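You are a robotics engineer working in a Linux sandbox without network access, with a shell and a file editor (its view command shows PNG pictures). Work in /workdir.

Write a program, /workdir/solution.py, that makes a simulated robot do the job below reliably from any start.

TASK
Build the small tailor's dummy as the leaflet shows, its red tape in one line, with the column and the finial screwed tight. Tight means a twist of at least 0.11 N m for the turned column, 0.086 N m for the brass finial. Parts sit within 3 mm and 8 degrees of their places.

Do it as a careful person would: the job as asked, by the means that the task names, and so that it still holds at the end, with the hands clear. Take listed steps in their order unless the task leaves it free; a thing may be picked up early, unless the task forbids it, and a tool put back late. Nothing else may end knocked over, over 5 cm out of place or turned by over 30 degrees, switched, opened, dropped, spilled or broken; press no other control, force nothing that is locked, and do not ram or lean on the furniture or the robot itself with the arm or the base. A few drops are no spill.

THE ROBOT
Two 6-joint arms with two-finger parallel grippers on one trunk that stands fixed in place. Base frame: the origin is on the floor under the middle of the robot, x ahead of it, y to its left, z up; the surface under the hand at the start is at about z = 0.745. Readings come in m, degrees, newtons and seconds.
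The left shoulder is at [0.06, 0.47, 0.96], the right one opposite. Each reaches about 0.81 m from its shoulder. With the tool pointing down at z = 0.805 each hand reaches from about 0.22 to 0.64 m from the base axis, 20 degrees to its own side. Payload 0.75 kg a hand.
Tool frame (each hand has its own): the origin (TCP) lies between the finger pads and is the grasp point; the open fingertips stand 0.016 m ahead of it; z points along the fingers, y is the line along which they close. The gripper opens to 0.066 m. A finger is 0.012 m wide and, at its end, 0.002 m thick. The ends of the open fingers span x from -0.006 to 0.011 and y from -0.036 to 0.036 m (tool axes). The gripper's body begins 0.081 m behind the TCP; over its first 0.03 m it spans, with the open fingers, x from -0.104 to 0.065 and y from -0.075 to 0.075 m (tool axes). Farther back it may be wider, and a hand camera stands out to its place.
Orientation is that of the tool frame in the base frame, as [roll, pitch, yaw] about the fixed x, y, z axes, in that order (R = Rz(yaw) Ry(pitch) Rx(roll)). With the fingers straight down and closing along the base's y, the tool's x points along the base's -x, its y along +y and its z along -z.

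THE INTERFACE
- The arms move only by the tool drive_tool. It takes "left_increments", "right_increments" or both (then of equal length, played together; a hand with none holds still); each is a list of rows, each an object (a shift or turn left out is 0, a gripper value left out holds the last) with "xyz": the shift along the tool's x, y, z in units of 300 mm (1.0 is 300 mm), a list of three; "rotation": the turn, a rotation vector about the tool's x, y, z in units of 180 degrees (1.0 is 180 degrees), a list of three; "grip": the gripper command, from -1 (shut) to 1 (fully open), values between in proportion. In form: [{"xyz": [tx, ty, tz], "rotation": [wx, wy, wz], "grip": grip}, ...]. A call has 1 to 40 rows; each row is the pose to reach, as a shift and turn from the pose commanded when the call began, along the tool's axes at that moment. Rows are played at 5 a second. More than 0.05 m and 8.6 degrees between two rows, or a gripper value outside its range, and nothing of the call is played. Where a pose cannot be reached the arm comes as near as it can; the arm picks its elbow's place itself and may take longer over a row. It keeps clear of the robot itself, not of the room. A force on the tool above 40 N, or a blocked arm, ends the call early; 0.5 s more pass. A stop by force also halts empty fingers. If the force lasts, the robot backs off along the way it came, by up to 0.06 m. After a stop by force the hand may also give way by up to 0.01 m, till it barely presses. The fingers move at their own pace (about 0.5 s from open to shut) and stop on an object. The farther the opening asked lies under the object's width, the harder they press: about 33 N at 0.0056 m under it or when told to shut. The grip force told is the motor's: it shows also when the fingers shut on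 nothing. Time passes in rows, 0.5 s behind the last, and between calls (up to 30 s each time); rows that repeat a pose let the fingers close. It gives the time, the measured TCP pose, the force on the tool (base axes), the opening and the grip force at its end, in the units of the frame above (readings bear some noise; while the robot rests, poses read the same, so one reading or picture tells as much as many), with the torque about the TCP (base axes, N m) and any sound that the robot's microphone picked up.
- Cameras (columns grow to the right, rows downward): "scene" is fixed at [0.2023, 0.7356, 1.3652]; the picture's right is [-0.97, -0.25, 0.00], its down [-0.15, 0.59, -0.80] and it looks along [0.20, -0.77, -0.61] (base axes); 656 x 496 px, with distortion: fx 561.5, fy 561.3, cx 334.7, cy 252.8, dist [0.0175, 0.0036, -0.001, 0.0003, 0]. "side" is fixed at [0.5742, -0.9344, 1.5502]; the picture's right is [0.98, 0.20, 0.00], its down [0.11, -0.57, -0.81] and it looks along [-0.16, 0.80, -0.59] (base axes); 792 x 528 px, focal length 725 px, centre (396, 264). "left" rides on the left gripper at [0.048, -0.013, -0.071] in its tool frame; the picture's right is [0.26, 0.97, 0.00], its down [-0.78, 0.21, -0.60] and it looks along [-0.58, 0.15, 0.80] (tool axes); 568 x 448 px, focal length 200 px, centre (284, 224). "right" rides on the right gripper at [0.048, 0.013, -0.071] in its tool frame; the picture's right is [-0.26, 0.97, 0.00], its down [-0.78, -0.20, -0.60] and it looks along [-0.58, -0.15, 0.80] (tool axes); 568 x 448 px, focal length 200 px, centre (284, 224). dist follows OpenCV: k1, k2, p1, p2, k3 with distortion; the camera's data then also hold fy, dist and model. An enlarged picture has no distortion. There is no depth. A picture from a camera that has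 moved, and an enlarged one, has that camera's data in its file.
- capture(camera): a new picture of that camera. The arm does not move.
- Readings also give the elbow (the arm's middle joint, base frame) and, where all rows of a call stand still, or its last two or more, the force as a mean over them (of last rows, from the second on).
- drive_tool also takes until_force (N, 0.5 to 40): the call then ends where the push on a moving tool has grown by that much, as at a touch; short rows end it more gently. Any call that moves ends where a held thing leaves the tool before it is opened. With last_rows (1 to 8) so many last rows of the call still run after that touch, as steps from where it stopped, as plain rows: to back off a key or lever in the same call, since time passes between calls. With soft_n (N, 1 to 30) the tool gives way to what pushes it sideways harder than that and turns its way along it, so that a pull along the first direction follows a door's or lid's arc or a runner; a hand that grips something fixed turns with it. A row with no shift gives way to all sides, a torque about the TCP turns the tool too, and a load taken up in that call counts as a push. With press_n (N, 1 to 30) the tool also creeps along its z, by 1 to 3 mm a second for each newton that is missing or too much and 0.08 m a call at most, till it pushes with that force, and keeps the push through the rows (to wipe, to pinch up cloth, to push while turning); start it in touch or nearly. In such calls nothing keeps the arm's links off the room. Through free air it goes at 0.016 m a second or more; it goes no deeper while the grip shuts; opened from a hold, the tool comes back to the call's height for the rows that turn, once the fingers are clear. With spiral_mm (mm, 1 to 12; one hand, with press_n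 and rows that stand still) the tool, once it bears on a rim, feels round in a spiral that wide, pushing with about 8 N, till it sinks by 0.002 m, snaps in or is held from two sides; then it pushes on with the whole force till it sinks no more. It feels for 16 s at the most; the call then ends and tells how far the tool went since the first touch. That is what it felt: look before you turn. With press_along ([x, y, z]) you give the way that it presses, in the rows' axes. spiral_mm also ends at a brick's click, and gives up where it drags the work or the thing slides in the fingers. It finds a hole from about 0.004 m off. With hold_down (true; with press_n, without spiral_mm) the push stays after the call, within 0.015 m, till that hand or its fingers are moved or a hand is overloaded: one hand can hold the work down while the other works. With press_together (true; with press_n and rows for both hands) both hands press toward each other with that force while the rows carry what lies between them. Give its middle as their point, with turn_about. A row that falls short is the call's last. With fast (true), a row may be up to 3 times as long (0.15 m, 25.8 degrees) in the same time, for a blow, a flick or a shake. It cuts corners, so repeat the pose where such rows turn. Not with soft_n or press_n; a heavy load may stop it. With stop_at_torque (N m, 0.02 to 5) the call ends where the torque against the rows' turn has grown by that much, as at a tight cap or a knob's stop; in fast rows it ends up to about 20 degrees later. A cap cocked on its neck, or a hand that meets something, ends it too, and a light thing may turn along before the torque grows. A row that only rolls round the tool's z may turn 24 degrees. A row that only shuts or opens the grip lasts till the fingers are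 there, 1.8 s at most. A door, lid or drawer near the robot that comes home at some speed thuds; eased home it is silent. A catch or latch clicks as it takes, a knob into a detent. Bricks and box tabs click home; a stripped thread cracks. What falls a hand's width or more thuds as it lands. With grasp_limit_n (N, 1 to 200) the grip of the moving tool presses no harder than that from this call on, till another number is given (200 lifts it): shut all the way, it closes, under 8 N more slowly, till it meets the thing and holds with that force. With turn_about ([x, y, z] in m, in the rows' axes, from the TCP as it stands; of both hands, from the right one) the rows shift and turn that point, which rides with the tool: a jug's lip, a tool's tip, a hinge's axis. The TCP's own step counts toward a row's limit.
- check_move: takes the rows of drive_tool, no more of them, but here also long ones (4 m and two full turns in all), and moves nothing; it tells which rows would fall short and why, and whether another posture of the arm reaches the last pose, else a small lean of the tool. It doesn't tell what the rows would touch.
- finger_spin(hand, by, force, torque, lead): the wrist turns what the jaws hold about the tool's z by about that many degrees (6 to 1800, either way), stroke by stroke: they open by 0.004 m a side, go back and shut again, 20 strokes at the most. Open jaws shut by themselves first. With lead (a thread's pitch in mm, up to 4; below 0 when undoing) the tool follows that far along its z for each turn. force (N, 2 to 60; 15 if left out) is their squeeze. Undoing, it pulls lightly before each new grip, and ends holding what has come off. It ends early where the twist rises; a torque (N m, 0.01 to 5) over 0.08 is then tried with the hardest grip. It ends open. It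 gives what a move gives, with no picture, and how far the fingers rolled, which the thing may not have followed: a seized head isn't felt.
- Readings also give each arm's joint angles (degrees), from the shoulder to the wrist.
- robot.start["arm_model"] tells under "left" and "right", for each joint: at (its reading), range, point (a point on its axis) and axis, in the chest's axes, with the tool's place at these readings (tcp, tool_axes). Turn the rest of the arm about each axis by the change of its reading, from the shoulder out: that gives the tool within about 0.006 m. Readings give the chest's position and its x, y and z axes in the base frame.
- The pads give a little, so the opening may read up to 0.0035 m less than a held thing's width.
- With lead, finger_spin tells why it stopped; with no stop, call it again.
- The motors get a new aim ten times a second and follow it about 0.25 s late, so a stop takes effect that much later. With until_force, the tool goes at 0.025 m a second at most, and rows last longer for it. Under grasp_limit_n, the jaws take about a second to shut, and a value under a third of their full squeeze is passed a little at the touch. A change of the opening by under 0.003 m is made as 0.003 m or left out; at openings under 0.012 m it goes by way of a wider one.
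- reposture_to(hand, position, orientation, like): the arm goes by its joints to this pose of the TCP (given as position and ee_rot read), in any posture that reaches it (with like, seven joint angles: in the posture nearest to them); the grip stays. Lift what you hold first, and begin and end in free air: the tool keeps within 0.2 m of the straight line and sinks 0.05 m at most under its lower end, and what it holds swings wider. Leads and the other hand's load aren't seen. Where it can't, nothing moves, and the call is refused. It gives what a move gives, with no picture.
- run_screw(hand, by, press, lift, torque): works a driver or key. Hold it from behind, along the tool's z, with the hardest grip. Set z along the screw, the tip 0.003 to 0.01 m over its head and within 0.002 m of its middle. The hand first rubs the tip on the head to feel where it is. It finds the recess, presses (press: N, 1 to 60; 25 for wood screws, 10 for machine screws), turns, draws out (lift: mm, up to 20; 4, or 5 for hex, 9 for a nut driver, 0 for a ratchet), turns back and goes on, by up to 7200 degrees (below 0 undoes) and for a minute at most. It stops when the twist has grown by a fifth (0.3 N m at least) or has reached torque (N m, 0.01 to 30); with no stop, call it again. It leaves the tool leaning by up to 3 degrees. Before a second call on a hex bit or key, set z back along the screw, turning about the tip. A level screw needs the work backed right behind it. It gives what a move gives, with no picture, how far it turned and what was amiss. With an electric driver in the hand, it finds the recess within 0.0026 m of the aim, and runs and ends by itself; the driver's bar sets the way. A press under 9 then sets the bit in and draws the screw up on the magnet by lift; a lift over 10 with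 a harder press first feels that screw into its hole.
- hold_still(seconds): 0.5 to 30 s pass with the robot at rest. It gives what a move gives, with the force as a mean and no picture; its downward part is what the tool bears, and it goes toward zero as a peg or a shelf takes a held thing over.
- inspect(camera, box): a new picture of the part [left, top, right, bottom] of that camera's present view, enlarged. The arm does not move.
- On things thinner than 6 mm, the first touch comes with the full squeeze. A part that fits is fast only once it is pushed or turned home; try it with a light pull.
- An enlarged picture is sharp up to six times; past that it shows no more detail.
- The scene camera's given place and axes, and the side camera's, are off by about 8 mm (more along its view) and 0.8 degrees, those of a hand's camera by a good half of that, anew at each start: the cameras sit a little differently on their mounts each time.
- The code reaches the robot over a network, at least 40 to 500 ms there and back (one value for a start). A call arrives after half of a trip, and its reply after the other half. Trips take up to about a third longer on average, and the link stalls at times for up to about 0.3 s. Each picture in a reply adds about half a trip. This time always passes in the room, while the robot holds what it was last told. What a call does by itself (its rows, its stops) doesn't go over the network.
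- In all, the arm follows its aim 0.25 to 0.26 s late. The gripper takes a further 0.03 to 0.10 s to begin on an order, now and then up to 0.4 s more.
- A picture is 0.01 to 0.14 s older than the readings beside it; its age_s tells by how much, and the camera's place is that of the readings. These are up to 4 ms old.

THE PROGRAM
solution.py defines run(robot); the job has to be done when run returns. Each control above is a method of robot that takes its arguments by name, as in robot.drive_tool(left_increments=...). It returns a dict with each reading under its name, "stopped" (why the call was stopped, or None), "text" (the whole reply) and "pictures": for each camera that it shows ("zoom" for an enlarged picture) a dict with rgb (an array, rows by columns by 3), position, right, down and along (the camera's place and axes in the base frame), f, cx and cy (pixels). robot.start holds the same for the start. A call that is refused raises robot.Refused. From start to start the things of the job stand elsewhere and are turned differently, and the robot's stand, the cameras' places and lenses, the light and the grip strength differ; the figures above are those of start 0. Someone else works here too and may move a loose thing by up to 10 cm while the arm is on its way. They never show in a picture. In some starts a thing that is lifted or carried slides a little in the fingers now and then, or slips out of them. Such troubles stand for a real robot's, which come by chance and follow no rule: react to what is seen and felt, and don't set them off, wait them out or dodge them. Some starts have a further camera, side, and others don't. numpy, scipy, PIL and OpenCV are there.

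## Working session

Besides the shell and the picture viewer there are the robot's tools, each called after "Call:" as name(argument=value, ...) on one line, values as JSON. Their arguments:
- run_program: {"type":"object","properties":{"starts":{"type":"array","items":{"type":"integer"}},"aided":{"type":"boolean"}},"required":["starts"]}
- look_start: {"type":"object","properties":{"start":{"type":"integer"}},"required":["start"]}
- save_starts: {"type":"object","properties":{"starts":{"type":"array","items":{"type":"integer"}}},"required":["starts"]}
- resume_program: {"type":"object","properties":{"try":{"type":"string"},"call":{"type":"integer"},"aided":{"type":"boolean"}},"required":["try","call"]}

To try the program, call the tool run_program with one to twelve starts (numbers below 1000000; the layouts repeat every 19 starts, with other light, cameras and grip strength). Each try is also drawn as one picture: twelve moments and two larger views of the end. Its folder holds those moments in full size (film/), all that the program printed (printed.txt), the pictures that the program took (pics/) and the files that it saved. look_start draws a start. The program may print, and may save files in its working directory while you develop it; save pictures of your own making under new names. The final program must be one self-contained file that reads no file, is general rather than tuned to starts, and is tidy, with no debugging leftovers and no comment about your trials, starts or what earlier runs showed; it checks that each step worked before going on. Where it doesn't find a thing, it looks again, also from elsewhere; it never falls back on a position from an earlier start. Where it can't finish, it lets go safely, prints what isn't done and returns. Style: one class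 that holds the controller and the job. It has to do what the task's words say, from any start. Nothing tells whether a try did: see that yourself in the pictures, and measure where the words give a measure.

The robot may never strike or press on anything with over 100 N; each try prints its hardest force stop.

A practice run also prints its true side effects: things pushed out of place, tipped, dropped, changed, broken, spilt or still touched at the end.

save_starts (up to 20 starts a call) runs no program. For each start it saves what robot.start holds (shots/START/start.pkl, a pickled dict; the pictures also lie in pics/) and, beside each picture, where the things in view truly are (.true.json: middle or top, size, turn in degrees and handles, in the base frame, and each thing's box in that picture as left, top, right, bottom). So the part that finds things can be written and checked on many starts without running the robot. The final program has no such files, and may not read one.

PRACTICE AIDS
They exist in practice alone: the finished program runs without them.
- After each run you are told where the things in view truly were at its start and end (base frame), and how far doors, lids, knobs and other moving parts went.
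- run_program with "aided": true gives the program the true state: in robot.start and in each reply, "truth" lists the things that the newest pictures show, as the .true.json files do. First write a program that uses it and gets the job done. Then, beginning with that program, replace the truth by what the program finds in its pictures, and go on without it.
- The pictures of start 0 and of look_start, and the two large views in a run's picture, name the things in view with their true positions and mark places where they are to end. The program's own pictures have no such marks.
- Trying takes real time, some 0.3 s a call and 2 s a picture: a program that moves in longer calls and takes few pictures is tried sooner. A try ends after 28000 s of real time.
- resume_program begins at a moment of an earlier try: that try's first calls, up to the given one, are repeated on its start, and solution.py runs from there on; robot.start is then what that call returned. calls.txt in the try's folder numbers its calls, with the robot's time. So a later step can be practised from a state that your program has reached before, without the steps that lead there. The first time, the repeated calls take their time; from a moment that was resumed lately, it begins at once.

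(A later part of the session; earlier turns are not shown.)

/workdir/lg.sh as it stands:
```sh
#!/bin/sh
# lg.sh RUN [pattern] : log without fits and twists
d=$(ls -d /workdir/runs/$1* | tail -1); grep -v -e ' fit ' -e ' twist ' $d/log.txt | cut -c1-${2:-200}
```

Call:
run_program(starts=[100,101,102,103,104,105,106,107,108,109,110,111], aided=true)

```text
start 100: the program ran to its end; ended at 1191 s after 1024 calls; force stops 0; side effects: none; picture: runs/039_start100/film.png
truly, at the start (base frame, m): dummy foot middle [0.351, 0.116, 0.76], turned 154.0 degrees; brass collar middle [0.508, 0.094, 0.75], turned -78.0 degrees; hip block middle [0.371, -0.263, 0.772], turned 115.0 degrees; waist block middle [0.447, 0.267, 0.77], turned 178.0 degrees; chest block middle [0.311, -0.079, 0.768], turned -13.0 degrees; shoulder block middle [0.412, 0.411, 0.771], turned -42.0 degrees; neck block middle [0.506, 0.331, 0.764], turned 135.0 degrees; neck disc middle [0.486, 0.536, 0.75], turned -16.0 degrees; turned column middle [0.335, 0.303, 0.761], turned -144.0 degrees; brass finial middle [0.313, 0.389, 0.759], turned -142.0 degrees; leaflet middle [0.712, 0.173, 0.878], turned -91.0 degrees
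truly, at the end (base frame, m): dummy foot middle [0.349, 0.117, 0.76], turned 153.0 degrees; brass collar middle [0.349, 0.117, 0.827], turned -120.0 degrees; hip block middle [0.35, 0.116, 0.86], turned -120.0 degrees; waist block middle [0.349, 0.116, 0.902], turned -120.0 degrees; chest block middle [0.346, 0.118, 0.941], turned -120.0 degrees; shoulder block middle [0.347, 0.118, 0.981], turned -120.0 degrees; neck block middle [0.349, 0.116, 1.016], turned -122.0 degrees; neck disc middle [0.348, 0.116, 1.024], turned 11.0 degrees; turned column middle [0.349, 0.117, 0.808], turned -12.0 degrees; brass finial middle [0.349, 0.116, 1.044], turned 169.0 degrees; new rubber middle [0.344, -0.79, 0.765], turned -90.0 degrees; wooden rest middle [0.344, -0.79, 0.753], turned -90.0 degrees; clamp bar middle [0.44, -0.79, 0.751], turned -87.0 degrees
side masked
[84 t70] survey collar(3.3,4.5,0,0,0) hip(5.5,4.9,0.5,0.1,0) waist(3.1,4.4,-0,0.3,0) chest(4.4,4,0.5,-0,0) shoulder(2.4,4.4,0.5,0.6,0) neck(2.6,4.4,0,-136.6,0)* disc(1.6,4.4,-0.3,0,0) leaflet (-1,5,-0) cpu 18
[330 t393] forget collar(61.7,53.7,0,0,0) confirm
[330 t393] recover Trouble('the collar is not where it was') confirm:1700 < take_hold:1728 < pick:1740 < add:2050
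Trouble with 2 parts fitted: the collar is not where it was.
The dummy is built.
[1024 t1189] end cpu 60 hip -120 wai -120 che -120 sho -120 nec -122

start 101: the program ran to its end; ended at 1407 s after 1252 calls; force stops 0; side effects: none; picture: runs/039_start101/film.png
truly, at the start (base frame, m): dummy foot middle [0.44, 0.057, 0.76], turned -117.0 degrees; brass collar middle [0.473, 0.33, 0.75], turned 122.0 degrees; hip block middle [0.498, -0.106, 0.772], turned 72.0 degrees; waist block middle [0.375, 0.399, 0.77], turned -130.0 degrees; chest block middle [0.387, -0.164, 0.768], turned 95.0 degrees; shoulder block middle [0.482, 0.221, 0.771], turned 153.0 degrees; neck block middle [0.324, -0.31, 0.764], turned 88.0 degrees; neck disc middle [0.312, 0.264, 0.75], turned -50.0 degrees; turned column middle [0.298, -0.09, 0.761], turned -110.0 degrees; brass finial middle [0.274, 0.169, 0.759], turned -54.0 degrees
truly, at the end (base frame, m): dummy foot middle [0.36, 0.152, 0.76], turned -119.0 degrees; brass collar middle [0.361, 0.152, 0.827], turned 97.0 degrees; hip block middle [0.362, 0.152, 0.86], turned -119.0 degrees; waist block middle [0.362, 0.152, 0.902], turned -119.0 degrees; chest block middle [0.359, 0.154, 0.941], turned -119.0 degrees; shoulder block middle [0.36, 0.153, 0.981], turned -119.0 degrees; neck block middle [0.362, 0.153, 1.016], turned -120.0 degrees; neck disc middle [0.363, 0.153, 1.024], turned 172.0 degrees; turned column middle [0.36, 0.152, 0.808], turned -170.0 degrees; brass finial middle [0.362, 0.153, 1.044], turned 146.0 degrees; new rubber middle [0.344, -0.84, 0.765], turned -90.0 degrees; wooden rest middle [0.344, -0.84, 0.753], turned -90.0 degrees; clamp bar middle [0.44, -0.84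, 0.751], turned -87.0 degrees
[81 t70] survey foot(5.2,2.6,-0.1,0,0) column(7,2.1,-0.2,0.4,0.1) hip(6.5,3.2,0.5,0.2,0) chest(6.6,2,0.5,0.9,0) shoulder(4.6,2.1,0.5,0.2,0) neck(7.6,1.5,-0,1.6,0)* disc(4.3,1.8,-0.3,0,0) finial(5.2,1.1,0.5,0,0) leaflet (4,13,0) cpu 22
[253 t270] recover Trouble('the left arm was stopped: stopped in row 5 (left hand): the held thing left the tool; the commanded pose is now the measured one') move_joints:1183 < travel:1309 < go:1312 < insert:1917 < add:2051
Trouble with 1 parts fitted: the left arm was stopped: stopped in row 5 (left hand): the held thing left the tool; the commanded pose is now the measured one.
[253 t270] forget column(69.3,35.8,84.2,153.3,-91.9) put_back
The dummy is built.
[1252 t1403] end cpu 83 hip -119 wai -119 che -119 sho -119 nec -120

start 102: the program ran to its end; ended at 1379 s after 1237 calls; force stops 0; side effects: none; picture: runs/039_start102/film.png
truly, at the start (base frame, m): dummy foot middle [0.493, 0.039, 0.76], turned 11.0 degrees; brass collar middle [0.369, 0.24, 0.75], turned 155.0 degrees; hip block middle [0.383, -0.145, 0.772], turned -21.0 degrees; waist block middle [0.338, 0.402, 0.77], turned 16.0 degrees; chest block middle [0.533, -0.106, 0.768], turned 105.0 degrees; shoulder block middle [0.443, 0.331, 0.771], turned 89.0 degrees; neck block middle [0.307, 0.101, 0.764], turned 94.0 degrees; neck disc middle [0.436, 0.524, 0.75], turned 93.0 degrees; turned column middle [0.494, 0.224, 0.761], turned 141.0 degrees; brass finial middle [0.197, 0.505, 0.759], turned -102.0 degrees; leaflet middle [0.696, 0.171, 0.878], turned -90.0 degrees
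truly, at the end (base frame, m): dummy foot middle [0.39, 0.164, 0.76], turned -12.0 degrees; brass collar middle [0.391, 0.165, 0.827], turned 158.0 degrees; hip block middle [0.391, 0.165, 0.86], turned -120.0 degrees; waist block middle [0.391, 0.165, 0.902], turned -120.0 degrees; chest block middle [0.388, 0.167, 0.941], turned -120.0 degrees; shoulder block middle [0.388, 0.167, 0.981], turned -120.0 degrees; neck block middle [0.39, 0.166, 1.016], turned -121.0 degrees; neck disc middle [0.39, 0.166, 1.024], turned 49.0 degrees; turned column middle [0.39, 0.164, 0.808], turned -74.0 degrees; brass finial middle [0.39, 0.166, 1.044], turned 169.0 degrees; new rubber middle [0.344, -0.74, 0.765], turned -90.0 degrees; wooden rest middle [0.344, -0.74, 0.753], turned -90.0 degrees; clamp bar middle [0.44, -0.74, 0.751], turned -87.0 degrees
[105 t78] survey neck(2.8,2.3,-0,-6.6,0)* leaflet (1,9,-1) cpu 21
[620 t665] forget waist(50.7,-9.8,-0,-0.6,0) confirm
[620 t665] recover Trouble('the waist is not where it was') confirm:1700 < take_hold:1731 < pick:1740 < add:2050
Trouble with 4 parts fitted: the waist is not where it was.
The dummy is built.
[1237 t1376] end cpu 85 hip -120 wai -120 che -120 sho -120 nec -121

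start 103: the program ran to its end; ended at 1225 s after 1123 calls; force stops 0; side effects: none; picture: runs/039_start103/film.png
truly, at the start (base frame, m): dummy foot middle [0.263, 0.228, 0.76], turned -91.0 degrees; brass collar middle [0.258, 0.376, 0.75], turned -76.0 degrees; hip block middle [0.435, -0.03, 0.772], turned -85.0 degrees; waist block middle [0.535, 0.39, 0.77], turned -83.0 degrees; chest block middle [0.24, 0.059, 0.768], turned 19.0 degrees; shoulder block middle [0.414, 0.454, 0.771], turned -20.0 degrees; neck block middle [0.456, 0.253, 0.764], turned 88.0 degrees; neck disc middle [0.217, 0.481, 0.75], turned 134.0 degrees; turned column middle [0.524, 0.152, 0.761], turned -125.0 degrees; brass finial middle [0.442, 0.377, 0.759], turned -29.0 degrees; leaflet middle [0.704, 0.132, 0.878], turned -84.0 degrees
truly, at the end (base frame, m): dummy foot middle [0.262, 0.229, 0.76], turned -91.0 degrees; brass collar middle [0.263, 0.229, 0.827], turned -53.0 degrees; hip block middle [0.264, 0.228, 0.86], turned -110.0 degrees; waist block middle [0.264, 0.228, 0.902], turned -110.0 degrees; chest block middle [0.261, 0.229, 0.941], turned -110.0 degrees; shoulder block middle [0.262, 0.229, 0.981], turned -110.0 degrees; neck block middle [0.264, 0.229, 1.016], turned -111.0 degrees; neck disc middle [0.264, 0.229, 1.024], turned 146.0 degrees; turned column middle [0.262, 0.229, 0.808], turned -116.0 degrees; brass finial middle [0.264, 0.229, 1.044], turned -126.0 degrees; new rubber middle [0.344, -0.74, 0.765], turned -90.0 degrees; wooden rest middle [0.344, -0.74, 0.753], turned -90.0 degrees; clamp bar middle [0.44, -0.74, 0.751], turned -87.0 degrees
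[113 t76] survey neck(-2.7,1.3,-0,1.2,0)* leaflet (-3,8,-0) cpu 21
[520 t527] recover Trouble('the left arm was stopped: stopped in row 5 (left hand): the held thing left the tool; the commanded pose is now the measured one') move_joints:1183 < travel:1309 < go:1312 < insert:1917 < add:2051
Trouble with 4 parts fitted: the left arm was stopped: stopped in row 5 (left hand): the held thing left the tool; the commanded pose is now the measured one.
[520 t527] forget waist(-31.6,-50.4,92.7,-3.7,0.5) put_back
The dummy is built.
[1123 t1221] end cpu 74 hip -110 wai -110 che -110 sho -110 nec -111

start 104: the program ran to its end; ended at 1720 s after 1119 calls; force stops 0; side effects: none; picture: runs/039_start104/film.png
truly, at the start (base frame, m): dummy foot middle [0.386, 0.219, 0.76], turned -81.0 degrees; brass collar middle [0.292, 0.401, 0.75], turned 96.0 degrees; hip block middle [0.387, -0.113, 0.772], turned 115.0 degrees; waist block middle [0.542, 0.546, 0.77], turned -22.0 degrees; chest block middle [0.491, 0.041, 0.768], turned -120.0 degrees; shoulder block middle [0.398, 0.375, 0.771], turned -37.0 degrees; neck block middle [0.532, 0.153, 0.764], turned 89.0 degrees; neck disc middle [0.491, 0.375, 0.75], turned 43.0 degrees; turned column middle [0.229, 0.208, 0.761], turned -137.0 degrees; brass finial middle [0.491, 0.307, 0.759], turned 83.0 degrees; leaflet middle [0.692, 0.239, 0.878], turned -92.0 degrees
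truly, at the end (base frame, m): dummy foot middle [0.385, 0.22, 0.76], turned -82.0 degrees; brass collar middle [0.385, 0.22, 0.827], turned 83.0 degrees; hip block middle [0.386, 0.219, 0.86], turned -119.0 degrees; waist block middle [0.386, 0.22, 0.902], turned -119.0 degrees; chest block middle [0.383, 0.222, 0.941], turned -119.0 degrees; shoulder block middle [0.383, 0.222, 0.981], turned -120.0 degrees; neck block middle [0.385, 0.22, 1.016], turned -121.0 degrees; neck disc middle [0.385, 0.22, 1.024], turned 45.0 degrees; turned column middle [0.385, 0.22, 0.808], turned -88.0 degrees; brass finial middle [0.385, 0.22, 1.044], turned 0.0 degrees; new rubber middle [0.344, -0.74, 0.765], turned -90.0 degrees; wooden rest middle [0.344, -0.74, 0.753], turned -90.0 degrees; clamp bar middle [0.44, -0.74, 0.751], turned -87.0 degrees
side masked
[91 t109] survey column(-2.8,4.4,-0.3,-0,-0) neck(-2.4,2.6,-0,-16,0)* leaflet (-6,-2,1) cpu 23
The dummy is built.
[1119 t1719] end cpu 71 hip -119 wai -119 che -119 sho -120 nec -121

start 105: the program ran to its end; ended at 1262 s after 1040 calls; force stops 0; side effects: none; picture: runs/039_start105/film.png
truly, at the start (base frame, m): dummy foot middle [0.511, 0.056, 0.76], turned 11.0 degrees; brass collar middle [0.376, 0.251, 0.75], turned 44.0 degrees; hip block middle [0.341, -0.006, 0.772], turned 137.0 degrees; waist block middle [0.574, 0.346, 0.77], turned -78.0 degrees; chest block middle [0.517, -0.165, 0.768], turned 142.0 degrees; shoulder block middle [0.491, 0.511, 0.771], turned 143.0 degrees; neck block middle [0.476, 0.346, 0.764], turned -160.0 degrees; neck disc middle [0.378, 0.548, 0.75], turned 138.0 degrees; turned column middle [0.301, 0.157, 0.761], turned -91.0 degrees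; brass finial middle [0.397, 0.166, 0.759], turned 46.0 degrees
truly, at the end (base frame, m): dummy foot middle [0.395, 0.178, 0.76], turned -2.0 degrees; brass collar middle [0.395, 0.178, 0.827], turned 45.0 degrees; hip block middle [0.396, 0.178, 0.86], turned -122.0 degrees; waist block middle [0.396, 0.179, 0.902], turned -122.0 degrees; chest block middle [0.393, 0.181, 0.941], turned -122.0 degrees; shoulder block middle [0.393, 0.181, 0.981], turned -123.0 degrees; neck block middle [0.395, 0.18, 1.016], turned -124.0 degrees; neck disc middle [0.395, 0.18, 1.024], turned 86.0 degrees; turned column middle [0.395, 0.178, 0.808], turned 178.0 degrees; brass finial middle [0.395, 0.18, 1.044], turned -42.0 degrees; new rubber middle [0.394, -0.84, 0.765], turned -90.0 degrees; wooden rest middle [0.394, -0.84, 0.753], turned -90.0 degrees; clamp bar middle [0.49, -0.84, 0.751], turned -87.0 degrees
side masked
[78 t72] survey shoulder(5,-1.2,0.5,-0.3,0) disc(4.2,-0.8,-0.3,0,0) leaflet (-2,-10,0) cpu 18
The dummy is built.
[1040 t1262] end cpu 62 hip -122 wai -122 che -122 sho -123 nec -124

start 106: the program ran to its end; ended at 1139 s after 990 calls; force stops 0; side effects: none; picture: runs/039_start106/film.png
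truly, at the start (base frame, m): dummy foot middle [0.45, 0.313, 0.76], turned -11.0 degrees; brass collar middle [0.35, 0.643, 0.75], turned 94.0 degrees; hip block middle [0.387, 0.112, 0.772], turned -105.0 degrees; waist block middle [0.268, 0.522, 0.77], turned 134.0 degrees; chest block middle [0.369, -0.112, 0.768], turned -131.0 degrees; shoulder block middle [0.478, 0.511, 0.771], turned 58.0 degrees; neck block middle [0.474, 0.009, 0.764], turned -90.0 degrees; neck disc middle [0.481, 0.167, 0.75], turned -52.0 degrees; turned column middle [0.58, 0.275, 0.761], turned 71.0 degrees; brass finial middle [0.457, 0.094, 0.759], turned 2.0 degrees; leaflet middle [0.745, 0.219, 0.878], turned -90.0 degrees
truly, at the end (base frame, m): dummy foot middle [0.339, 0.222, 0.76], turned 0.0 degrees; brass collar middle [0.339, 0.222, 0.827], turned 27.0 degrees; hip block middle [0.34, 0.221, 0.86], turned -114.0 degrees; waist block middle [0.34, 0.221, 0.902], turned -114.0 degrees; chest block middle [0.337, 0.222, 0.941], turned -114.0 degrees; shoulder block middle [0.338, 0.222, 0.981], turned -114.0 degrees; neck block middle [0.34, 0.221, 1.016], turned -115.0 degrees; neck disc middle [0.339, 0.221, 1.024], turned 161.0 degrees; turned column middle [0.339, 0.222, 0.808], turned -92.0 degrees; brass finial middle [0.34, 0.221, 1.044], turned -82.0 degrees; new rubber middle [0.394, -0.74, 0.765], turned -90.0 degrees; wooden rest middle [0.394, -0.74, 0.753], turned -90.0 degrees; clamp bar middle [0.49, -0.74, 0.751], turned -87.0 degrees
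side masked
[79 t67] survey foot(-5.6,-2,-0.1,0,0) column(-4.9,-3.1,-1,-1,0.7) collar(-5,-2,0,0,0.1) hip(-5.8,-2,0.5,0.4,0) waist(-4.9,-1.4,-0,-0.3,0)* chest(-5.2,-2.3,0.5,0.1,0) shoulder(-5.1,-1.8,0.5,-0,0) neck(-5.4,-2.7,0,-0.6,0) disc(-5.9,-2,-0.3,0,0) finial(-5.6,-2.5,0.6,0,0) leaflet (-8,-9,-1) cpu 19
The dummy is built.
[990 t1138] end cpu 61 hip -114 wai -114 che -114 sho -114 nec -115

start 107: the program ran to its end; ended at 261 s after 213 calls; force stops 0; side effects: none; picture: runs/039_start107/film.png
truly, at the start (base frame, m): dummy foot middle [0.319, 0.247, 0.76], turned -106.0 degrees; brass collar middle [0.495, 0.303, 0.75], turned 95.0 degrees; hip block middle [0.456, -0.157, 0.772], turned -112.0 degrees; waist block middle [0.378, 0.522, 0.77], turned -73.0 degrees; chest block middle [0.331, -0.056, 0.768], turned 51.0 degrees; shoulder block middle [0.522, 0.443, 0.771], turned 24.0 degrees; neck block middle [0.353, 0.046, 0.764], turned -107.0 degrees; neck disc middle [0.473, 0.165, 0.75], turned -118.0 degrees; turned column middle [0.473, 0.071, 0.761], turned 117.0 degrees; brass finial middle [0.585, 0.213, 0.759], turned 63.0 degrees
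truly, at the end (base frame, m): dummy foot middle [0.317, 0.241, 0.76], turned -106.0 degrees; brass collar middle [0.495, 0.303, 0.75], turned 95.0 degrees; hip block middle [0.268, 0.056, 0.772], turned 94.0 degrees; waist block middle [0.378, 0.522, 0.77], turned -73.0 degrees; chest block middle [0.331, -0.056, 0.768], turned 51.0 degrees; shoulder block middle [0.522, 0.443, 0.771], turned 24.0 degrees; neck block middle [0.353, 0.046, 0.764], turned -107.0 degrees; neck disc middle [0.473, 0.165, 0.75], turned -118.0 degrees; turned column middle [0.371, -0.024, 0.761], turned -145.0 degrees; brass finial middle [0.585, 0.213, 0.759], turned 63.0 degrees; new rubber middle [0.394, -0.74, 0.765], turned -90.0 degrees; wooden rest middle [0.394, -0.74, 0.753], turned -90.0 degrees; clamp bar middle [0.49, -0.74, 0.751], turned -87.0 degrees
] recover Trouble('no hand can fit the column from where it is') add:2045 < build:2075
Trouble with 1 parts fitted: no hand can fit the column from where it is.
[202 t238] nudge column(1.4,3.1,-0.4,-80.9,-0.7) column [0.371, -0.024, 0.761] yaw -145.0 tilt 93
[203 t238] nudge column(1.4,3.1,-0.4,-80.9,-0.7) column [0.371, -0.024, 0.761] yaw -145.0 tilt 93
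[203 t238] recover Trouble('no hand can fit the column from where it is') add:2045 < build:2075
Trouble with 1 parts fitted: no hand can fit the column from where it is.
[204 t238] nudge column(1.4,3.1,-0.4,-80.9,-0.7) column [0.371, -0.024, 0.761] yaw -145.0 tilt 93
[205 t238] nudge column(1.4,3.1,-0.4,-80.9,-0.7) column [0.371, -0.024, 0.761] yaw -145.0 tilt 93
[205 t238] recover Trouble('no hand can fit the column from where it is') add:2045 < build:2075
Trouble with 1 parts fitted: no hand can fit the column from where it is.
[206 t238] nudge column(1.4,3.1,-0.4,-80.9,-0.7) column [0.371, -0.024, 0.761] yaw -145.0 tilt 93
[207 t238] nudge column(1.4,3.1,-0.4,-80.9,-0.7) column [0.371, -0.024, 0.761] yaw -145.0 tilt 93
[207 t238] recover Trouble('no hand can fit the column from where it is') add:2045 < build:2075
Trouble with 1 parts fitted: no hand can fit the column from where it is.
[208 t238] nudge column(1.4,3.1,-0.4,-80.9,-0.7) column [0.371, -0.024, 0.761] yaw -145.0 tilt 93
[209 t238] nudge column(1.4,3.1,-0.4,-80.9,-0.7) column [0.371, -0.024, 0.761] yaw -145.0 tilt 93
[209 t238] recover Trouble('no hand can fit the column from where it is') add:2045 < build:2075
Trouble with 1 parts fitted: no hand can fit the column from where it is.
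[210 t238] nudge column(1.4,3.1,-0.4,-80.9,-0.7) column [0.371, -0.024, 0.761] yaw -145.0 tilt 93
[211 t238] nudge column(1.4,3.1,-0.4,-80.9,-0.7) column [0.371, -0.024, 0.761] yaw -145.0 tilt 93
[211 t238] recover Trouble('no hand can fit the column from where it is') add:2045 < build:2075
Trouble with 1 parts fitted: no hand can fit the column from where it is.
[212 t238] nudge column(1.4,3.1,-0.4,-80.9,-0.7) column [0.371, -0.024, 0.761] yaw -145.0 tilt 93
[213 t238] nudge column(1.4,3.1,-0.4,-80.9,-0.7) column [0.371, -0.024, 0.761] yaw -145.0 tilt 93
[213 t238] recover Trouble('no hand can fit the column from where it is') add:2045 < build:2075
Trouble with 1 parts fitted: no hand can fit the column from where it is.
Not fitted right: column, collar, hip, waist, chest, shoulder, neck, disc, finial.
[213 t238] end cpu 58 hip 94 wai -73 che 51 sho 24 nec -107

start 108: the program ran to its end; ended at 1344 s after 997 calls; force stops 0; side effects: none; picture: runs/039_start108/film.png
truly, at the start (base frame, m): dummy foot middle [0.319, 0.199, 0.76], turned 172.0 degrees; brass collar middle [0.548, 0.264, 0.75], turned 91.0 degrees; hip block middle [0.543, -0.155, 0.772], turned 133.0 degrees; waist block middle [0.403, 0.512, 0.77], turned 58.0 degrees; chest block middle [0.36, 0.037, 0.768], turned -175.0 degrees; shoulder block middle [0.305, 0.386, 0.771], turned -40.0 degrees; neck block middle [0.332, -0.101, 0.764], turned 39.0 degrees; neck disc middle [0.493, 0.163, 0.75], turned -159.0 degrees; turned column middle [0.556, -0.025, 0.761], turned 10.0 degrees; brass finial middle [0.517, 0.448, 0.759], turned -163.0 degrees; leaflet middle [0.703, 0.292, 0.878], turned -89.0 degrees
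truly, at the end (base frame, m): dummy foot middle [0.319, 0.199, 0.76], turned 172.0 degrees; brass collar middle [0.319, 0.199, 0.827], turned -7.0 degrees; hip block middle [0.32, 0.199, 0.86], turned -113.0 degrees; waist block middle [0.32, 0.2, 0.902], turned -113.0 degrees; chest block middle [0.316, 0.201, 0.941], turned -113.0 degrees; shoulder block middle [0.317, 0.201, 0.981], turned -113.0 degrees; neck block middle [0.319, 0.2, 1.016], turned -115.0 degrees; neck disc middle [0.319, 0.2, 1.024], turned 155.0 degrees; turned column middle [0.319, 0.199, 0.808], turned -45.0 degrees; brass finial middle [0.319, 0.2, 1.044], turned 80.0 degrees; new rubber middle [0.344, -0.69, 0.765], turned -90.0 degrees; wooden rest middle [0.344, -0.69, 0.753], turned -90.0 degrees; clamp bar middle [0.44, -0.69, 0.751], turned -87.0 degrees; leaflet middle [0.703, 0.292, 0.878], turned -89.0 degrees
side masked
[77 t79] survey leaflet (-7,-10,0) cpu 17
The dummy is built.
[997 t1341] end cpu 58 hip -113 wai -113 che -113 sho -113 nec -115

start 109: the program ran to its end; ended at 1514 s after 1020 calls; force stops 0; side effects: none; picture: runs/039_start109/film.png
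truly, at the start (base frame, m): dummy foot middle [0.476, -0.073, 0.76], turned 65.0 degrees; brass collar middle [0.548, 0.392, 0.75], turned -133.0 degrees; hip block middle [0.452, -0.307, 0.772], turned -92.0 degrees; waist block middle [0.546, 0.264, 0.77], turned 2.0 degrees; chest block middle [0.29, -0.243, 0.768], turned -4.0 degrees; shoulder block middle [0.377, 0.235, 0.771], turned -52.0 degrees; neck block middle [0.589, 0.115, 0.764], turned -51.0 degrees; neck disc middle [0.393, 0.07, 0.75], turned 158.0 degrees; turned column middle [0.285, 0.03, 0.761], turned -90.0 degrees; brass finial middle [0.517, 0.186, 0.759], turned 33.0 degrees; leaflet middle [0.753, 0.161, 0.878], turned -95.0 degrees
truly, at the end (base frame, m): dummy foot middle [0.336, 0.116, 0.76], turned 74.0 degrees; brass collar middle [0.336, 0.116, 0.827], turned 175.0 degrees; hip block middle [0.338, 0.116, 0.86], turned -118.0 degrees; waist block middle [0.338, 0.117, 0.902], turned -118.0 degrees; chest block middle [0.335, 0.118, 0.941], turned -118.0 degrees; shoulder block middle [0.335, 0.118, 0.981], turned -118.0 degrees; neck block middle [0.337, 0.117, 1.016], turned -119.0 degrees; neck disc middle [0.338, 0.117, 1.024], turned 123.0 degrees; turned column middle [0.336, 0.116, 0.808], turned 51.0 degrees; brass finial middle [0.337, 0.117, 1.044], turned -42.0 degrees; new rubber middle [0.394, -0.84, 0.765], turned -90.0 degrees; wooden rest middle [0.394, -0.84, 0.753], turned -90.0 degrees
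side masked
[90 t102] survey foot(2.6,7.7,-0.1,0,0) column(2.4,7.2,0.1,0.5,0.4) collar(0.8,7.8,-0,0,0.1) hip(4.1,7.4,0.5,0.2,0) waist(0.9,8,-0,0.2,0) chest(4,6.5,0.5,0.8,0) shoulder(1,7.4,0.5,0.8,0) neck(2.2,8.5,0,2.7,0) disc(1.4,6.8,-0.3,0,0) finial(1.2,7.3,0.5,0,0) leaflet (-2,11,-1) cpu 23
The dummy is built.
[1020 t1509] end cpu 62 hip -118 wai -118 che -118 sho -118 nec -119

start 110: the program ran to its end; ended at 1375 s after 1167 calls; force stops 0; side effects: none; picture: runs/039_start110/film.png
truly, at the start (base frame, m): dummy foot middle [0.343, 0.323, 0.76], turned -7.0 degrees; brass collar middle [0.308, 0.105, 0.75], turned -62.0 degrees; hip block middle [0.513, -0.05, 0.772], turned 152.0 degrees; waist block middle [0.298, 0.487, 0.77], turned 151.0 degrees; chest block middle [0.369, -0.015, 0.768], turned 17.0 degrees; shoulder block middle [0.425, 0.552, 0.771], turned 160.0 degrees; neck block middle [0.465, 0.335, 0.764], turned 3.0 degrees; neck disc middle [0.4, 0.201, 0.75], turned -85.0 degrees; turned column middle [0.496, 0.21, 0.761], turned -88.0 degrees; brass finial middle [0.454, 0.08, 0.759], turned -156.0 degrees; leaflet middle [0.642, 0.244, 0.878], turned -92.0 degrees
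truly, at the end (base frame, m): dummy foot middle [0.314, 0.241, 0.76], turned -4.0 degrees; brass collar middle [0.314, 0.241, 0.827], turned -49.0 degrees; hip block middle [0.315, 0.241, 0.86], turned -112.0 degrees; waist block middle [0.315, 0.241, 0.902], turned -112.0 degrees; chest block middle [0.311, 0.243, 0.941], turned -112.0 degrees; shoulder block middle [0.312, 0.243, 0.981], turned -112.0 degrees; neck block middle [0.314, 0.242, 1.016], turned -114.0 degrees; neck disc middle [0.313, 0.242, 1.024], turned 26.0 degrees; turned column middle [0.314, 0.241, 0.808], turned -86.0 degrees; brass finial middle [0.314, 0.242, 1.044], turned 137.0 degrees; new rubber middle [0.344, -0.74, 0.765], turned -90.0 degrees; wooden rest middle [0.344, -0.74, 0.753], turned -90.0 degrees; clamp bar middle [0.44, -0.74, 0.751], turned -87.0 degrees; leaflet middle [0.642, 0.244, 0.878], turned -92.0 degrees
[89 t82] survey leaflet (-1,-7,1) cpu 19
[506 t582] recover Trouble('the left arm was stopped: stopped in row 14 (left hand): the held thing left the tool; the commanded pose is now the measured one') move_joints:1183 < travel:1309 < go:1312 < insert:1917 < add:2051
Trouble with 4 parts fitted: the left arm was stopped: stopped in row 14 (left hand): the held thing left the tool; the commanded pose is now the measured one.
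[506 t582] forget waist(2.1,-25.9,147.3,9.5,0.9) put_back
[650 t744] recover Trouble('the left arm was stopped: stopped in row 1 (left hand): the held thing left the tool; the commanded pose is now the measured one') move_joints:1183 < travel:1309 < go:1312 < insert:1917 < add:2051
Trouble with 6 parts fitted: the left arm was stopped: stopped in row 1 (left hand): the held thing left the tool; the commanded pose is now the measured one.
[650 t744] forget shoulder(-0.3,-3.3,230.2,0.8,0.5) put_back
[686 t777] recover Trouble('the left arm was stopped: stopped in row 6 (left hand): the held thing left the tool; the commanded pose is now the measured one') move_joints:1183 < travel:1309 < go:1312 < insert:1917 < add:2051
Trouble with 6 parts fitted: the left arm was stopped: stopped in row 6 (left hand): the held thing left the tool; the commanded pose is now the measured one.
[686 t777] forget shoulder(1.4,-4.8,139.4,2.6,0.8) put_back
The dummy is built.
[1167 t1370] end cpu 94 hip -112 wai -112 che -112 sho -112 nec -114

start 111: the program ran to its end; ended at 1826 s after 1198 calls; force stops 0; side effects: none; picture: runs/039_start111/film.png
truly, at the start (base frame, m): dummy foot middle [0.395, 0.34, 0.76], turned -28.0 degrees; brass collar middle [0.375, 0.197, 0.75], turned 13.0 degrees; hip block middle [0.286, 0.02, 0.772], turned 101.0 degrees; waist block middle [0.296, 0.546, 0.77], turned 55.0 degrees; chest block middle [0.376, -0.154, 0.768], turned -95.0 degrees; shoulder block middle [0.619, 0.462, 0.771], turned 13.0 degrees; neck block middle [0.3, 0.119, 0.764], turned -15.0 degrees; neck disc middle [0.519, 0.496, 0.75], turned 88.0 degrees; turned column middle [0.466, 0.19, 0.761], turned 50.0 degrees; brass finial middle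 [0.372, 0.586, 0.759], turned -141.0 degrees; leaflet middle [0.678, 0.188, 0.878], turned -92.0 degrees
truly, at the end (base frame, m): dummy foot middle [0.352, 0.233, 0.76], turned -30.0 degrees; brass collar middle [0.352, 0.233, 0.827], turned 29.0 degrees; hip block middle [0.352, 0.233, 0.86], turned -114.0 degrees; waist block middle [0.352, 0.233, 0.902], turned -114.0 degrees; chest block middle [0.349, 0.235, 0.941], turned -114.0 degrees; shoulder block middle [0.349, 0.235, 0.981], turned -114.0 degrees; neck block middle [0.351, 0.234, 1.016], turned -115.0 degrees; neck disc middle [0.351, 0.234, 1.024], turned 68.0 degrees; turned column middle [0.352, 0.233, 0.808], turned 169.0 degrees; brass finial middle [0.351, 0.234, 1.044], turned 115.0 degrees; new rubber middle [0.344, -0.74, 0.765], turned -90.0 degrees; wooden rest middle [0.344, -0.74, 0.753], turned -90.0 degrees; clamp bar middle [0.44, -0.74, 0.751], turned -87.0 degrees
side masked
[76 t94] survey hip(-1.9,1.7,0.5,0.6,0)* chest(-0.8,1.9,0.5,0.2,0)* finial(-4.4,2.2,0.5,0,0) leaflet (-2,9,-1) cpu 16
[157 t216] forget chest(-1.9,1.9,0.5,0.2,0) keep_track
[257 t360] recover Trouble('the column cannot be made out in the fingers') insert:1927 < add:2051 < build:2075
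Trouble with 1 parts fitted: the column cannot be made out in the fingers.
[724 t1088] recover Trouble('the left arm was stopped: stopped in row 3 (left hand): the held thing left the tool; the commanded pose is now the measured one') move_joints:1183 < travel:1309 < go:1312 < insert:1917 < add:2051
Trouble with 6 parts fitted: the left arm was stopped: stopped in row 3 (left hand): the held thing left the tool; the commanded pose is now the measured one.
[724 t1088] forget shoulder(4.5,2.5,69.5,-0.3,0.8) put_back
[753 t1128] recover Trouble('the left arm was stopped: stopped in row 8 (left hand): the held thing left the tool; the commanded pose is now the measured one') move_joints:1183 < travel:1309 < go:1312 < insert:1917 < add:2051
Trouble with 6 parts fitted: the left arm was stopped: stopped in row 8 (left hand): the held thing left the tool; the commanded pose is now the measured one.
[753 t1128] forget shoulder(-2.4,-0.1,180.3,-2.3,0.9) put_back
The dummy is built.
[1198 t1826] end cpu 88 hip -114 wai -114 che -114 sho -114 nec -115
```

```bash
cd /workdir && head -60 runs/039_start107/log.txt | cut -c1-200; echo ...; ./lg.sh 039_start107 200 | head -70
```

```text
[3 t3]      fit 1 left left n 71 share 0.99 sur 2.9 
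[5 t5]      fit 2 left left n 68 share 0.99 sur 0.1 
[8 t8]      fit 3 right right n 72 share 1.00 sur 0.4 
[10 t10]      fit 4 right right n 68 share 0.94 sur 0.4 
[12 t10]      fit 5 scene foot n 94 share 0.90 sur 0.2 foot(1,3,-0.1,0,0)
[12 t10]      fit 6 scene foot n 94 share 0.90 sur 0.2 foot(1,3,-0.1,0,0)
[12 t10]      fit 7 scene foot n 94 share 0.90 sur 0.2 foot(1,3,-0.1,0,0)
[13 t10]      fit 8 side foot n 78 share 0.85 sur 0.5 foot(-0.3,5.2,-0.1,0,0)
[13 t10] found scene foot(-2.8,7,-0.1,0,0) 
[14 t10]      fit 9 scene hip n 38 share 0.17 sur 0.9 hip(-82,691.7,0.5,-143,0)
[14 t10]      fit 10 scene hip n 39 share 0.17 sur 0.9 hip(-80,692.3,0.5,37,0)
[14 t10]      fit 11 scene hip n 39 share 0.17 sur 0.9 hip(-80,692.3,0.5,37,0)
[14 t10]      fit 12 scene hip n 39 share 0.17 sur 0.9 hip(-80,692.3,0.5,37,0)
[15 t10]      fit 13 scene hip n 207 share 0.88 sur 0.9 hip(-2,7.3,0.5,-173,0)
[15 t10]      fit 14 scene hip n 211 share 0.89 sur 0.8 hip(-0,6.7,0.5,7,0)
[15 t10]      fit 15 scene hip n 211 share 0.89 sur 0.8 hip(-0,6.7,0.5,7,0)
[15 t10]      fit 16 scene hip n 211 share 0.89 sur 0.8 hip(-0,6.7,0.5,7,0)
[16 t10]      fit 17 side hip n 215 share 0.86 sur 0.8 hip(-2.2,7.8,0.5,0.3,0)
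[16 t10] found scene hip(1.1,5.6,0.5,0.3,0) 
[17 t10]      fit 18 scene shoulder n 163 share 0.93 sur 1.4 shoulder(-1.5,10.1,0.5,-9,0)
[17 t10]      fit 19 scene shoulder n 38 share 0.21 sur 0.2 shoulder(-2.5,13.9,0.5,171,0)
[17 t10]      fit 20 scene shoulder n 163 share 0.93 sur 1.4 shoulder(-1.5,10.1,0.5,-9,0)
[17 t10]      fit 21 scene shoulder n 163 share 0.93 sur 1.4 shoulder(-1.5,10.1,0.5,-9,0)
[18 t10]      fit 22 side shoulder n 145 share 0.83 sur 0.4 shoulder(0.2,8.2,0.5,-0,0)
[18 t10] found scene shoulder(0,7.9,0.5,0.3,0) 
[19 t10]      fit 23 scene waist n 74 share 0.34 sur 0.3 waist(-3.5,7.9,0,178,0)
[19 t10]      fit 24 scene waist n 193 share 0.91 sur 0.2 waist(-2.5,8.1,0,-2,0)
[19 t10]      fit 25 scene waist n 193 share 0.91 sur 0.2 waist(-2.5,8.1,0,-2,0)
[19 t10]      fit 26 scene waist n 193 share 0.91 sur 0.2 waist(-2.5,8.1,0,-2,0)
[20 t10]      fit 27 side waist n 184 share 0.91 sur 0.6 waist(-1.4,6.9,0,0.2,0)
[20 t10] found scene waist(-0.7,7.1,-0,0.2,0) 
[21 t10]      fit 28 scene column n 89 share 0.92 sur 0.5 column(2,9,-0.3,3,0)
[21 t10]      fit 29 scene column n 89 share 0.92 sur 0.5 column(2,9,-0.3,3,0)
[21 t10]      fit 30 scene column n 89 share 0.92 sur 0.5 column(2,9,-0.3,3,0)
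[22 t10]      fit 31 side column n 74 share 0.64 sur 0.6 column(2.5,5.8,-0.1,0.3,0.2)
[22 t10] found scene column(3,5.5,0,0.3,0.1) lying
[23 t10]      fit 32 scene chest n 210 share 0.89 sur 1.1 chest(1.3,4.7,0.5,9,0)
[23 t10]      fit 33 scene chest n 108 share 0.47 sur 1.2 chest(-3.3,7.3,0.5,-171,0)
[23 t10]      fit 34 scene chest n 210 share 0.89 sur 1.1 chest(1.3,4.7,0.5,9,0)
[23 t10]      fit 35 scene chest n 210 share 0.89 sur 1.1 chest(1.3,4.7,0.5,9,0)
[24 t10]      fit 36 side chest n 214 share 0.89 sur 0.4 chest(2.4,4.3,0.5,0.8,0)
[24 t10] found scene chest(1.5,4.3,0.5,0.8,0) 
[25 t10]      fit 37 scene neck n 66 share 0.69 sur 0.1 neck(2,9,0,107,0)
[25 t10]      fit 38 scene neck n 66 share 0.69 sur 0.1 neck(2,9,0,107,0)
[25 t10]      fit 39 scene neck n 66 share 0.69 sur 0.1 neck(2,9,0,107,0)
[26 t10]      fit 40 side neck n 119 share 0.91 sur 0.7 neck(2.3,5.5,0,1.1,0)
[26 t10] found scene neck(2.2,5.1,-0,-2.1,0) 
[27 t10]      fit 41 scene collar n 76 share 0.78 sur 0.0 collar(0,7,0,0,0)
[27 t10]      fit 42 scene collar n 76 share 0.78 sur 0.0 collar(0,7,0,0,0)
[27 t10]      fit 43 scene collar n 76 share 0.78 sur 0.0 collar(0,7,0,0,0)
[28 t10]      fit 44 side collar n 61 share 0.79 sur 0.1 collar(1.4,6.8,0,0,0)
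[28 t10] found scene collar(1.5,6.8,-0,0,0) 
[29 t10]      fit 45 scene finial n 54 share 0.96 sur 0.2 finial(0,7,0.5,0,0)
[29 t10]      fit 46 scene finial n 54 share 0.96 sur 0.2 finial(0,7,0.5,0,0)
[29 t10]      fit 47 scene finial n 54 share 0.96 sur 0.2 finial(0,7,0.5,0,0)
[30 t10]      fit 48 side finial n 49 share 1.00 sur 0.3 finial(1.3,7.5,0.5,0,0)
[30 t10] found scene finial(1.1,7.5,0.5,0,0) 
[31 t10]      fit 49 scene disc n 62 share 0.93 sur 0.0 disc(2,5,-0.2,0,0)
[31 t10]      fit 50 scene disc n 62 share 0.93 sur 0.0 disc(2,5,-0.2,0,0)
[31 t10]      fit 51 scene disc n 62 share 0.93 sur 0.0 disc(2,5,-0.2,0,0)
...
[13 t10] found scene foot(-2.8,7,-0.1,0,0) 
[16 t10] found scene hip(1.1,5.6,0.5,0.3,0) 
[18 t10] found scene shoulder(0,7.9,0.5,0.3,0) 
[20 t10] found scene waist(-0.7,7.1,-0,0.2,0) 
[22 t10] found scene column(3,5.5,0,0.3,0.1) lying
[24 t10] found scene chest(1.5,4.3,0.5,0.8,0) 
[26 t10] found scene neck(2.2,5.1,-0,-2.1,0) 
[28 t10] found scene collar(1.5,6.8,-0,0,0) 
[30 t10] found scene finial(1.1,7.5,0.5,0,0) 
[32 t10] found scene disc(1,6.5,-0.3,0,0) 
[38 t43] watch left True
[47 t51] watch left True
[55 t59] watch left True
[66 t73] watch right True
[75 t81] watch right True
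[83 t90] watch right True
[88 t90] survey foot(0.6,3,-0.1,0,0) column(1.5,3.8,0.1,0.2,-0.2) collar(1.1,4,-0,0,0) hip(1.7,3.8,0.5,0.2,0) waist(-0.4,4.2,-0,0.1,0) chest(1,3.2,0.5,0.5,0) shoulder(0.6,4.6,0.5,0.1,0) neck(1.5,3.4,-
[88 t90] survey waist(-0.4,4.2,-0,0.1,0) shoulder(0.6,4.6,0.5,0.1,0) disc(0.5,4.3,-0.3,0,0) finial(0.8,4.8,0.5,0,0) leaflet (-3,7,2) cpu 20
[89 t90] misfit column aside 272.7 above -4.2 lean 92.8 turn 0.0 column(1.5,3.8,0.1,0.2,-0.2) column [0.473, 0.071, 0.761] yaw 117.0 tilt 93 []
[89 t90] take left 0 foot(0.6,3,-0.1,0,0) foot [0.319, 0.247, 0.76] yaw -106.0 tilt 0
[103 t111] held gap 7.1 foot(0.3,2.9,-0.1,0,0.1) foot [0.319, 0.247, 0.76] yaw -106.0 tilt 0
[104 t113] creep left 1 (13,27.2,-1) -> (11.5,20.2,-1.7) [2.3, 15.8, 9.3]
[105 t115] creep left 1 (0,0,0) -> (0.1,-0.1,0) [0.1, 1.8, 0.6]
[110 t119] slid foot(0.7,2.5,-0.1,0,0) foot [0.317, 0.241, 0.76] yaw -106.0 tilt 0
[111 t119] misfit column aside 268.8 above -4.1 lean 92.8 turn 0.0 column(1.4,3.9,0.1,0.2,-0.2) column [0.473, 0.071, 0.761] yaw 117.0 tilt 93 []
[111 t119] take left -30 column(1.4,3.9,0.1,0.2,-0.2) column [0.473, 0.071, 0.761] yaw 117.0 tilt 93
[122 t134] held gap 8.7 column(1.3,3.9,0.3,13.3,-1) column [0.473, 0.071, 0.761] yaw 104.0 tilt 94
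[127 t136] check_hold column(0.7,3.9,0.7,12.2,-0.4) -> column(1.3,3.5,0.2,11.9,0.3) moved (-0.3,0.1,-0.9,0.8,-0.3,0.9) gap 8.7
[127 t136] put column [0.41 0.12 0.74]
[129 t139] STOPPED stopped in row 23 (left hand): the held thing left the tool; the commanded pose is now the measured one
[129 t144] recover Trouble('the left arm was stopped: stopped in row 23 (left hand): the held thing left the tool; the commanded pose is now the measured one') move_joints:1183 < travel:1309 < go:1312
[129 t144] forget column(51.8,86.1,38.9,172.8,-33) put_back
[138 t151] found scene column(1.5,2.9,-0.5,-80.9,-0.7) lying
[138 t151] misfit column aside 304.7 above -5.0 lean 92.3 turn 0.0 column(1.5,2.9,-0.5,-80.9,-0.7) column [0.371, -0.024, 0.761] yaw -145.0 tilt 93 []
[138 t151] misfit column aside 304.7 above -5.0 lean 92.3 turn 0.0 column(1.5,2.9,-0.5,-80.9,-0.7) column [0.371, -0.024, 0.761] yaw -145.0 tilt 93 []
[138 t151] nudge column(1.5,2.9,-0.5,-80.9,-0.7) column [0.371, -0.024, 0.761] yaw -145.0 tilt 93
[138 t151] nudged False column [0.371, -0.024, 0.761] yaw -145.0 tilt 93
[138 t151] misfit collar aside 189.2 above -77.2 lean 0.0 turn 0.0 collar(0.8,4.1,0,0,0) collar [0.495, 0.303, 0.75] yaw 95.0 tilt 0 []
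[138 t151] misfit hip aside 419.8 above -87.2 lean 0.0 turn 0.0 hip(1.5,4,0.5,0.2,0) hip [0.456, -0.157, 0.772] yaw -112.0 tilt 0 []
[138 t151] take right 15 hip(1.5,4,0.5,0.2,0) hip [0.456, -0.157, 0.772] yaw -112.0 tilt 0
[152 t167] forget hip(71.7,13.8,0.5,-6.7,0.1) confirm
[152 t167] recover Trouble('the hip is not where it was') confirm:1700 < take_hold:1731 < pick:1740 < relay:1767
[159 t175] found scene hip(0.6,3.1,0.5,-0.6,0) 
[159 t175] misfit column aside 304.6 above -5.0 lean 92.3 turn 0.0 column(0.8,2.7,-0.4,-81,-0.7) column [0.371, -0.024, 0.761] yaw -145.0 tilt 93 []
[159 t175] misfit column aside 304.6 above -5.0 lean 92.3 turn 0.0 column(0.8,2.7,-0.4,-81,-0.7) column [0.371, -0.024, 0.761] yaw -145.0 tilt 93 []
[159 t175] nudge column(0.8,2.7,-0.4,-81,-0.7) column [0.371, -0.024, 0.761] yaw -145.0 tilt 93
[159 t175] nudged False column [0.371, -0.024, 0.761] yaw -145.0 tilt 93
[159 t175] misfit collar aside 189.1 above -77.2 lean 0.0 turn 0.0 collar(0.3,3.7,0,0,0) collar [0.495, 0.303, 0.75] yaw 95.0 tilt 0 []
[159 t175] misfit hip aside 412.4 above -87.2 lean 0.0 turn 0.0 hip(0.6,3.1,0.5,-0.6,0) hip [0.385, -0.167, 0.772] yaw -105.0 tilt 0 []
[159 t175] take right 15 hip(0.6,3.1,0.5,-0.6,0) hip [0.385, -0.167, 0.772] yaw -105.0 tilt 0
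[173 t205] held gap 12.2 hip(0.6,3.1,-0.5,-0.2,0.1) hip [0.385, -0.167, 0.773] yaw -105.0 tilt 0
[177 t207] check_hold hip(0.3,3.7,-0.7,-0.2,0.4) -> hip(0.6,3,0.3,-0.2,0.4) moved (-0.1,0.8,0.5,-0.2,0.2,0.1) gap 12.2
[177 t207] put hip [0.27 0.06 0.74]
[182 t217] check_hold hip(1.3,1.3,-0.4,0.7,-0.9) -> hip(0.8,3.3,0.3,0.7,-0.5) moved (0.4,0.2,0.5,0.4,-0.1,-0) gap 12.2
[184 t222] creep right 1 (0.6,0,7.3) -> (-0.1,0,0.8) [0.3, 0.1, 4.9]
[189 t226] put done hip(0.7,3.8,0.5,0.4,0.1) hip [0.268, 0.056, 0.772] yaw 94.0 tilt 0
[190 t226] misfit waist aside 288.4 above -132.2 lean 0.0 turn 36.9 waist(-0.6,3.9,-0,0.1,0) waist [0.378, 0.522, 0.77] yaw -73.0 tilt 0 []
[190 t226] misfit chest aside 294.6 above -172.2 lean 0.0 turn 161.4 chest(1,3.6,0.5,0.5,0) chest [0.331, -0.056, 0.768] yaw 51.0 tilt 0 []
[190 t226] misfit shoulder aside 289.4 above -209.2 lean 0.0 turn 134.0 shoulder(0.1,4.4,0.5,0.1,0) shoulder [0.522, 0.443, 0.771] yaw 24.0 tilt 0 []
[190 t226] misfit neck aside 197.2 above -252.2 lean 0.0 turn 0.6 neck(1.4,3.8,-0,-2.3,0) neck [0.353, 0.046, 0.764] yaw -107.0 tilt 0 []
[190 t226] misfit disc aside 172.2 above -274.2 lean 0.0 turn 0.0 disc(0.2,4.4,-0.3,0,0) disc [0.473, 0.165, 0.75] yaw -118.0 tilt 0 []
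[190 t226] misfit finial aside 268.7 above -283.7 lean 0.0 turn 0.0 finial(0.2,4.9,0.5,0,0) finial [0.585, 0.213, 0.759] yaw 63.0 tilt 0 []
[191 t226] ADD column
[191 t226] misfit column aside 304.6 above -5.0 lean 92.3 turn 0.0 column(1.4,3.1,-0.4,-80.9,-0.7) column [0.371, -0.024, 0.761] yaw -145.0 tilt 93 []
[191 t226] nudge column(1.4,3.1,-0.4,-80.9,-0.7) column [0.371, -0.024, 0.761] yaw -145.0 tilt 93
[191 t226] nudged False column [0.371, -0.024, 0.761] yaw -145.0 tilt 93
[196 t238] misfit column aside 304.6 above -5.0 lean 92.3 turn 0.0 column(1.4,3.1,-0.4,-80.9,-0.7) column [0.371, -0.024, 0.761] yaw -145.0 tilt 93 []
[196 t238] misfit column aside 304.6 above -5.0 lean 92.3 turn 0.0 column(1.4,3.1,-0.4,-80.9,-0.7) column [0.371, -0.024, 0.761] yaw -145.0 tilt 93 []
[196 t238] nudge column(1.4,3.1,-0.4,-80.9,-0.7) column [0.371, -0.024, 0.761] yaw -145.0 tilt 93
[196 t238] nudged False column [0.371, -0.024, 0.761] yaw -145.0 tilt 93
```

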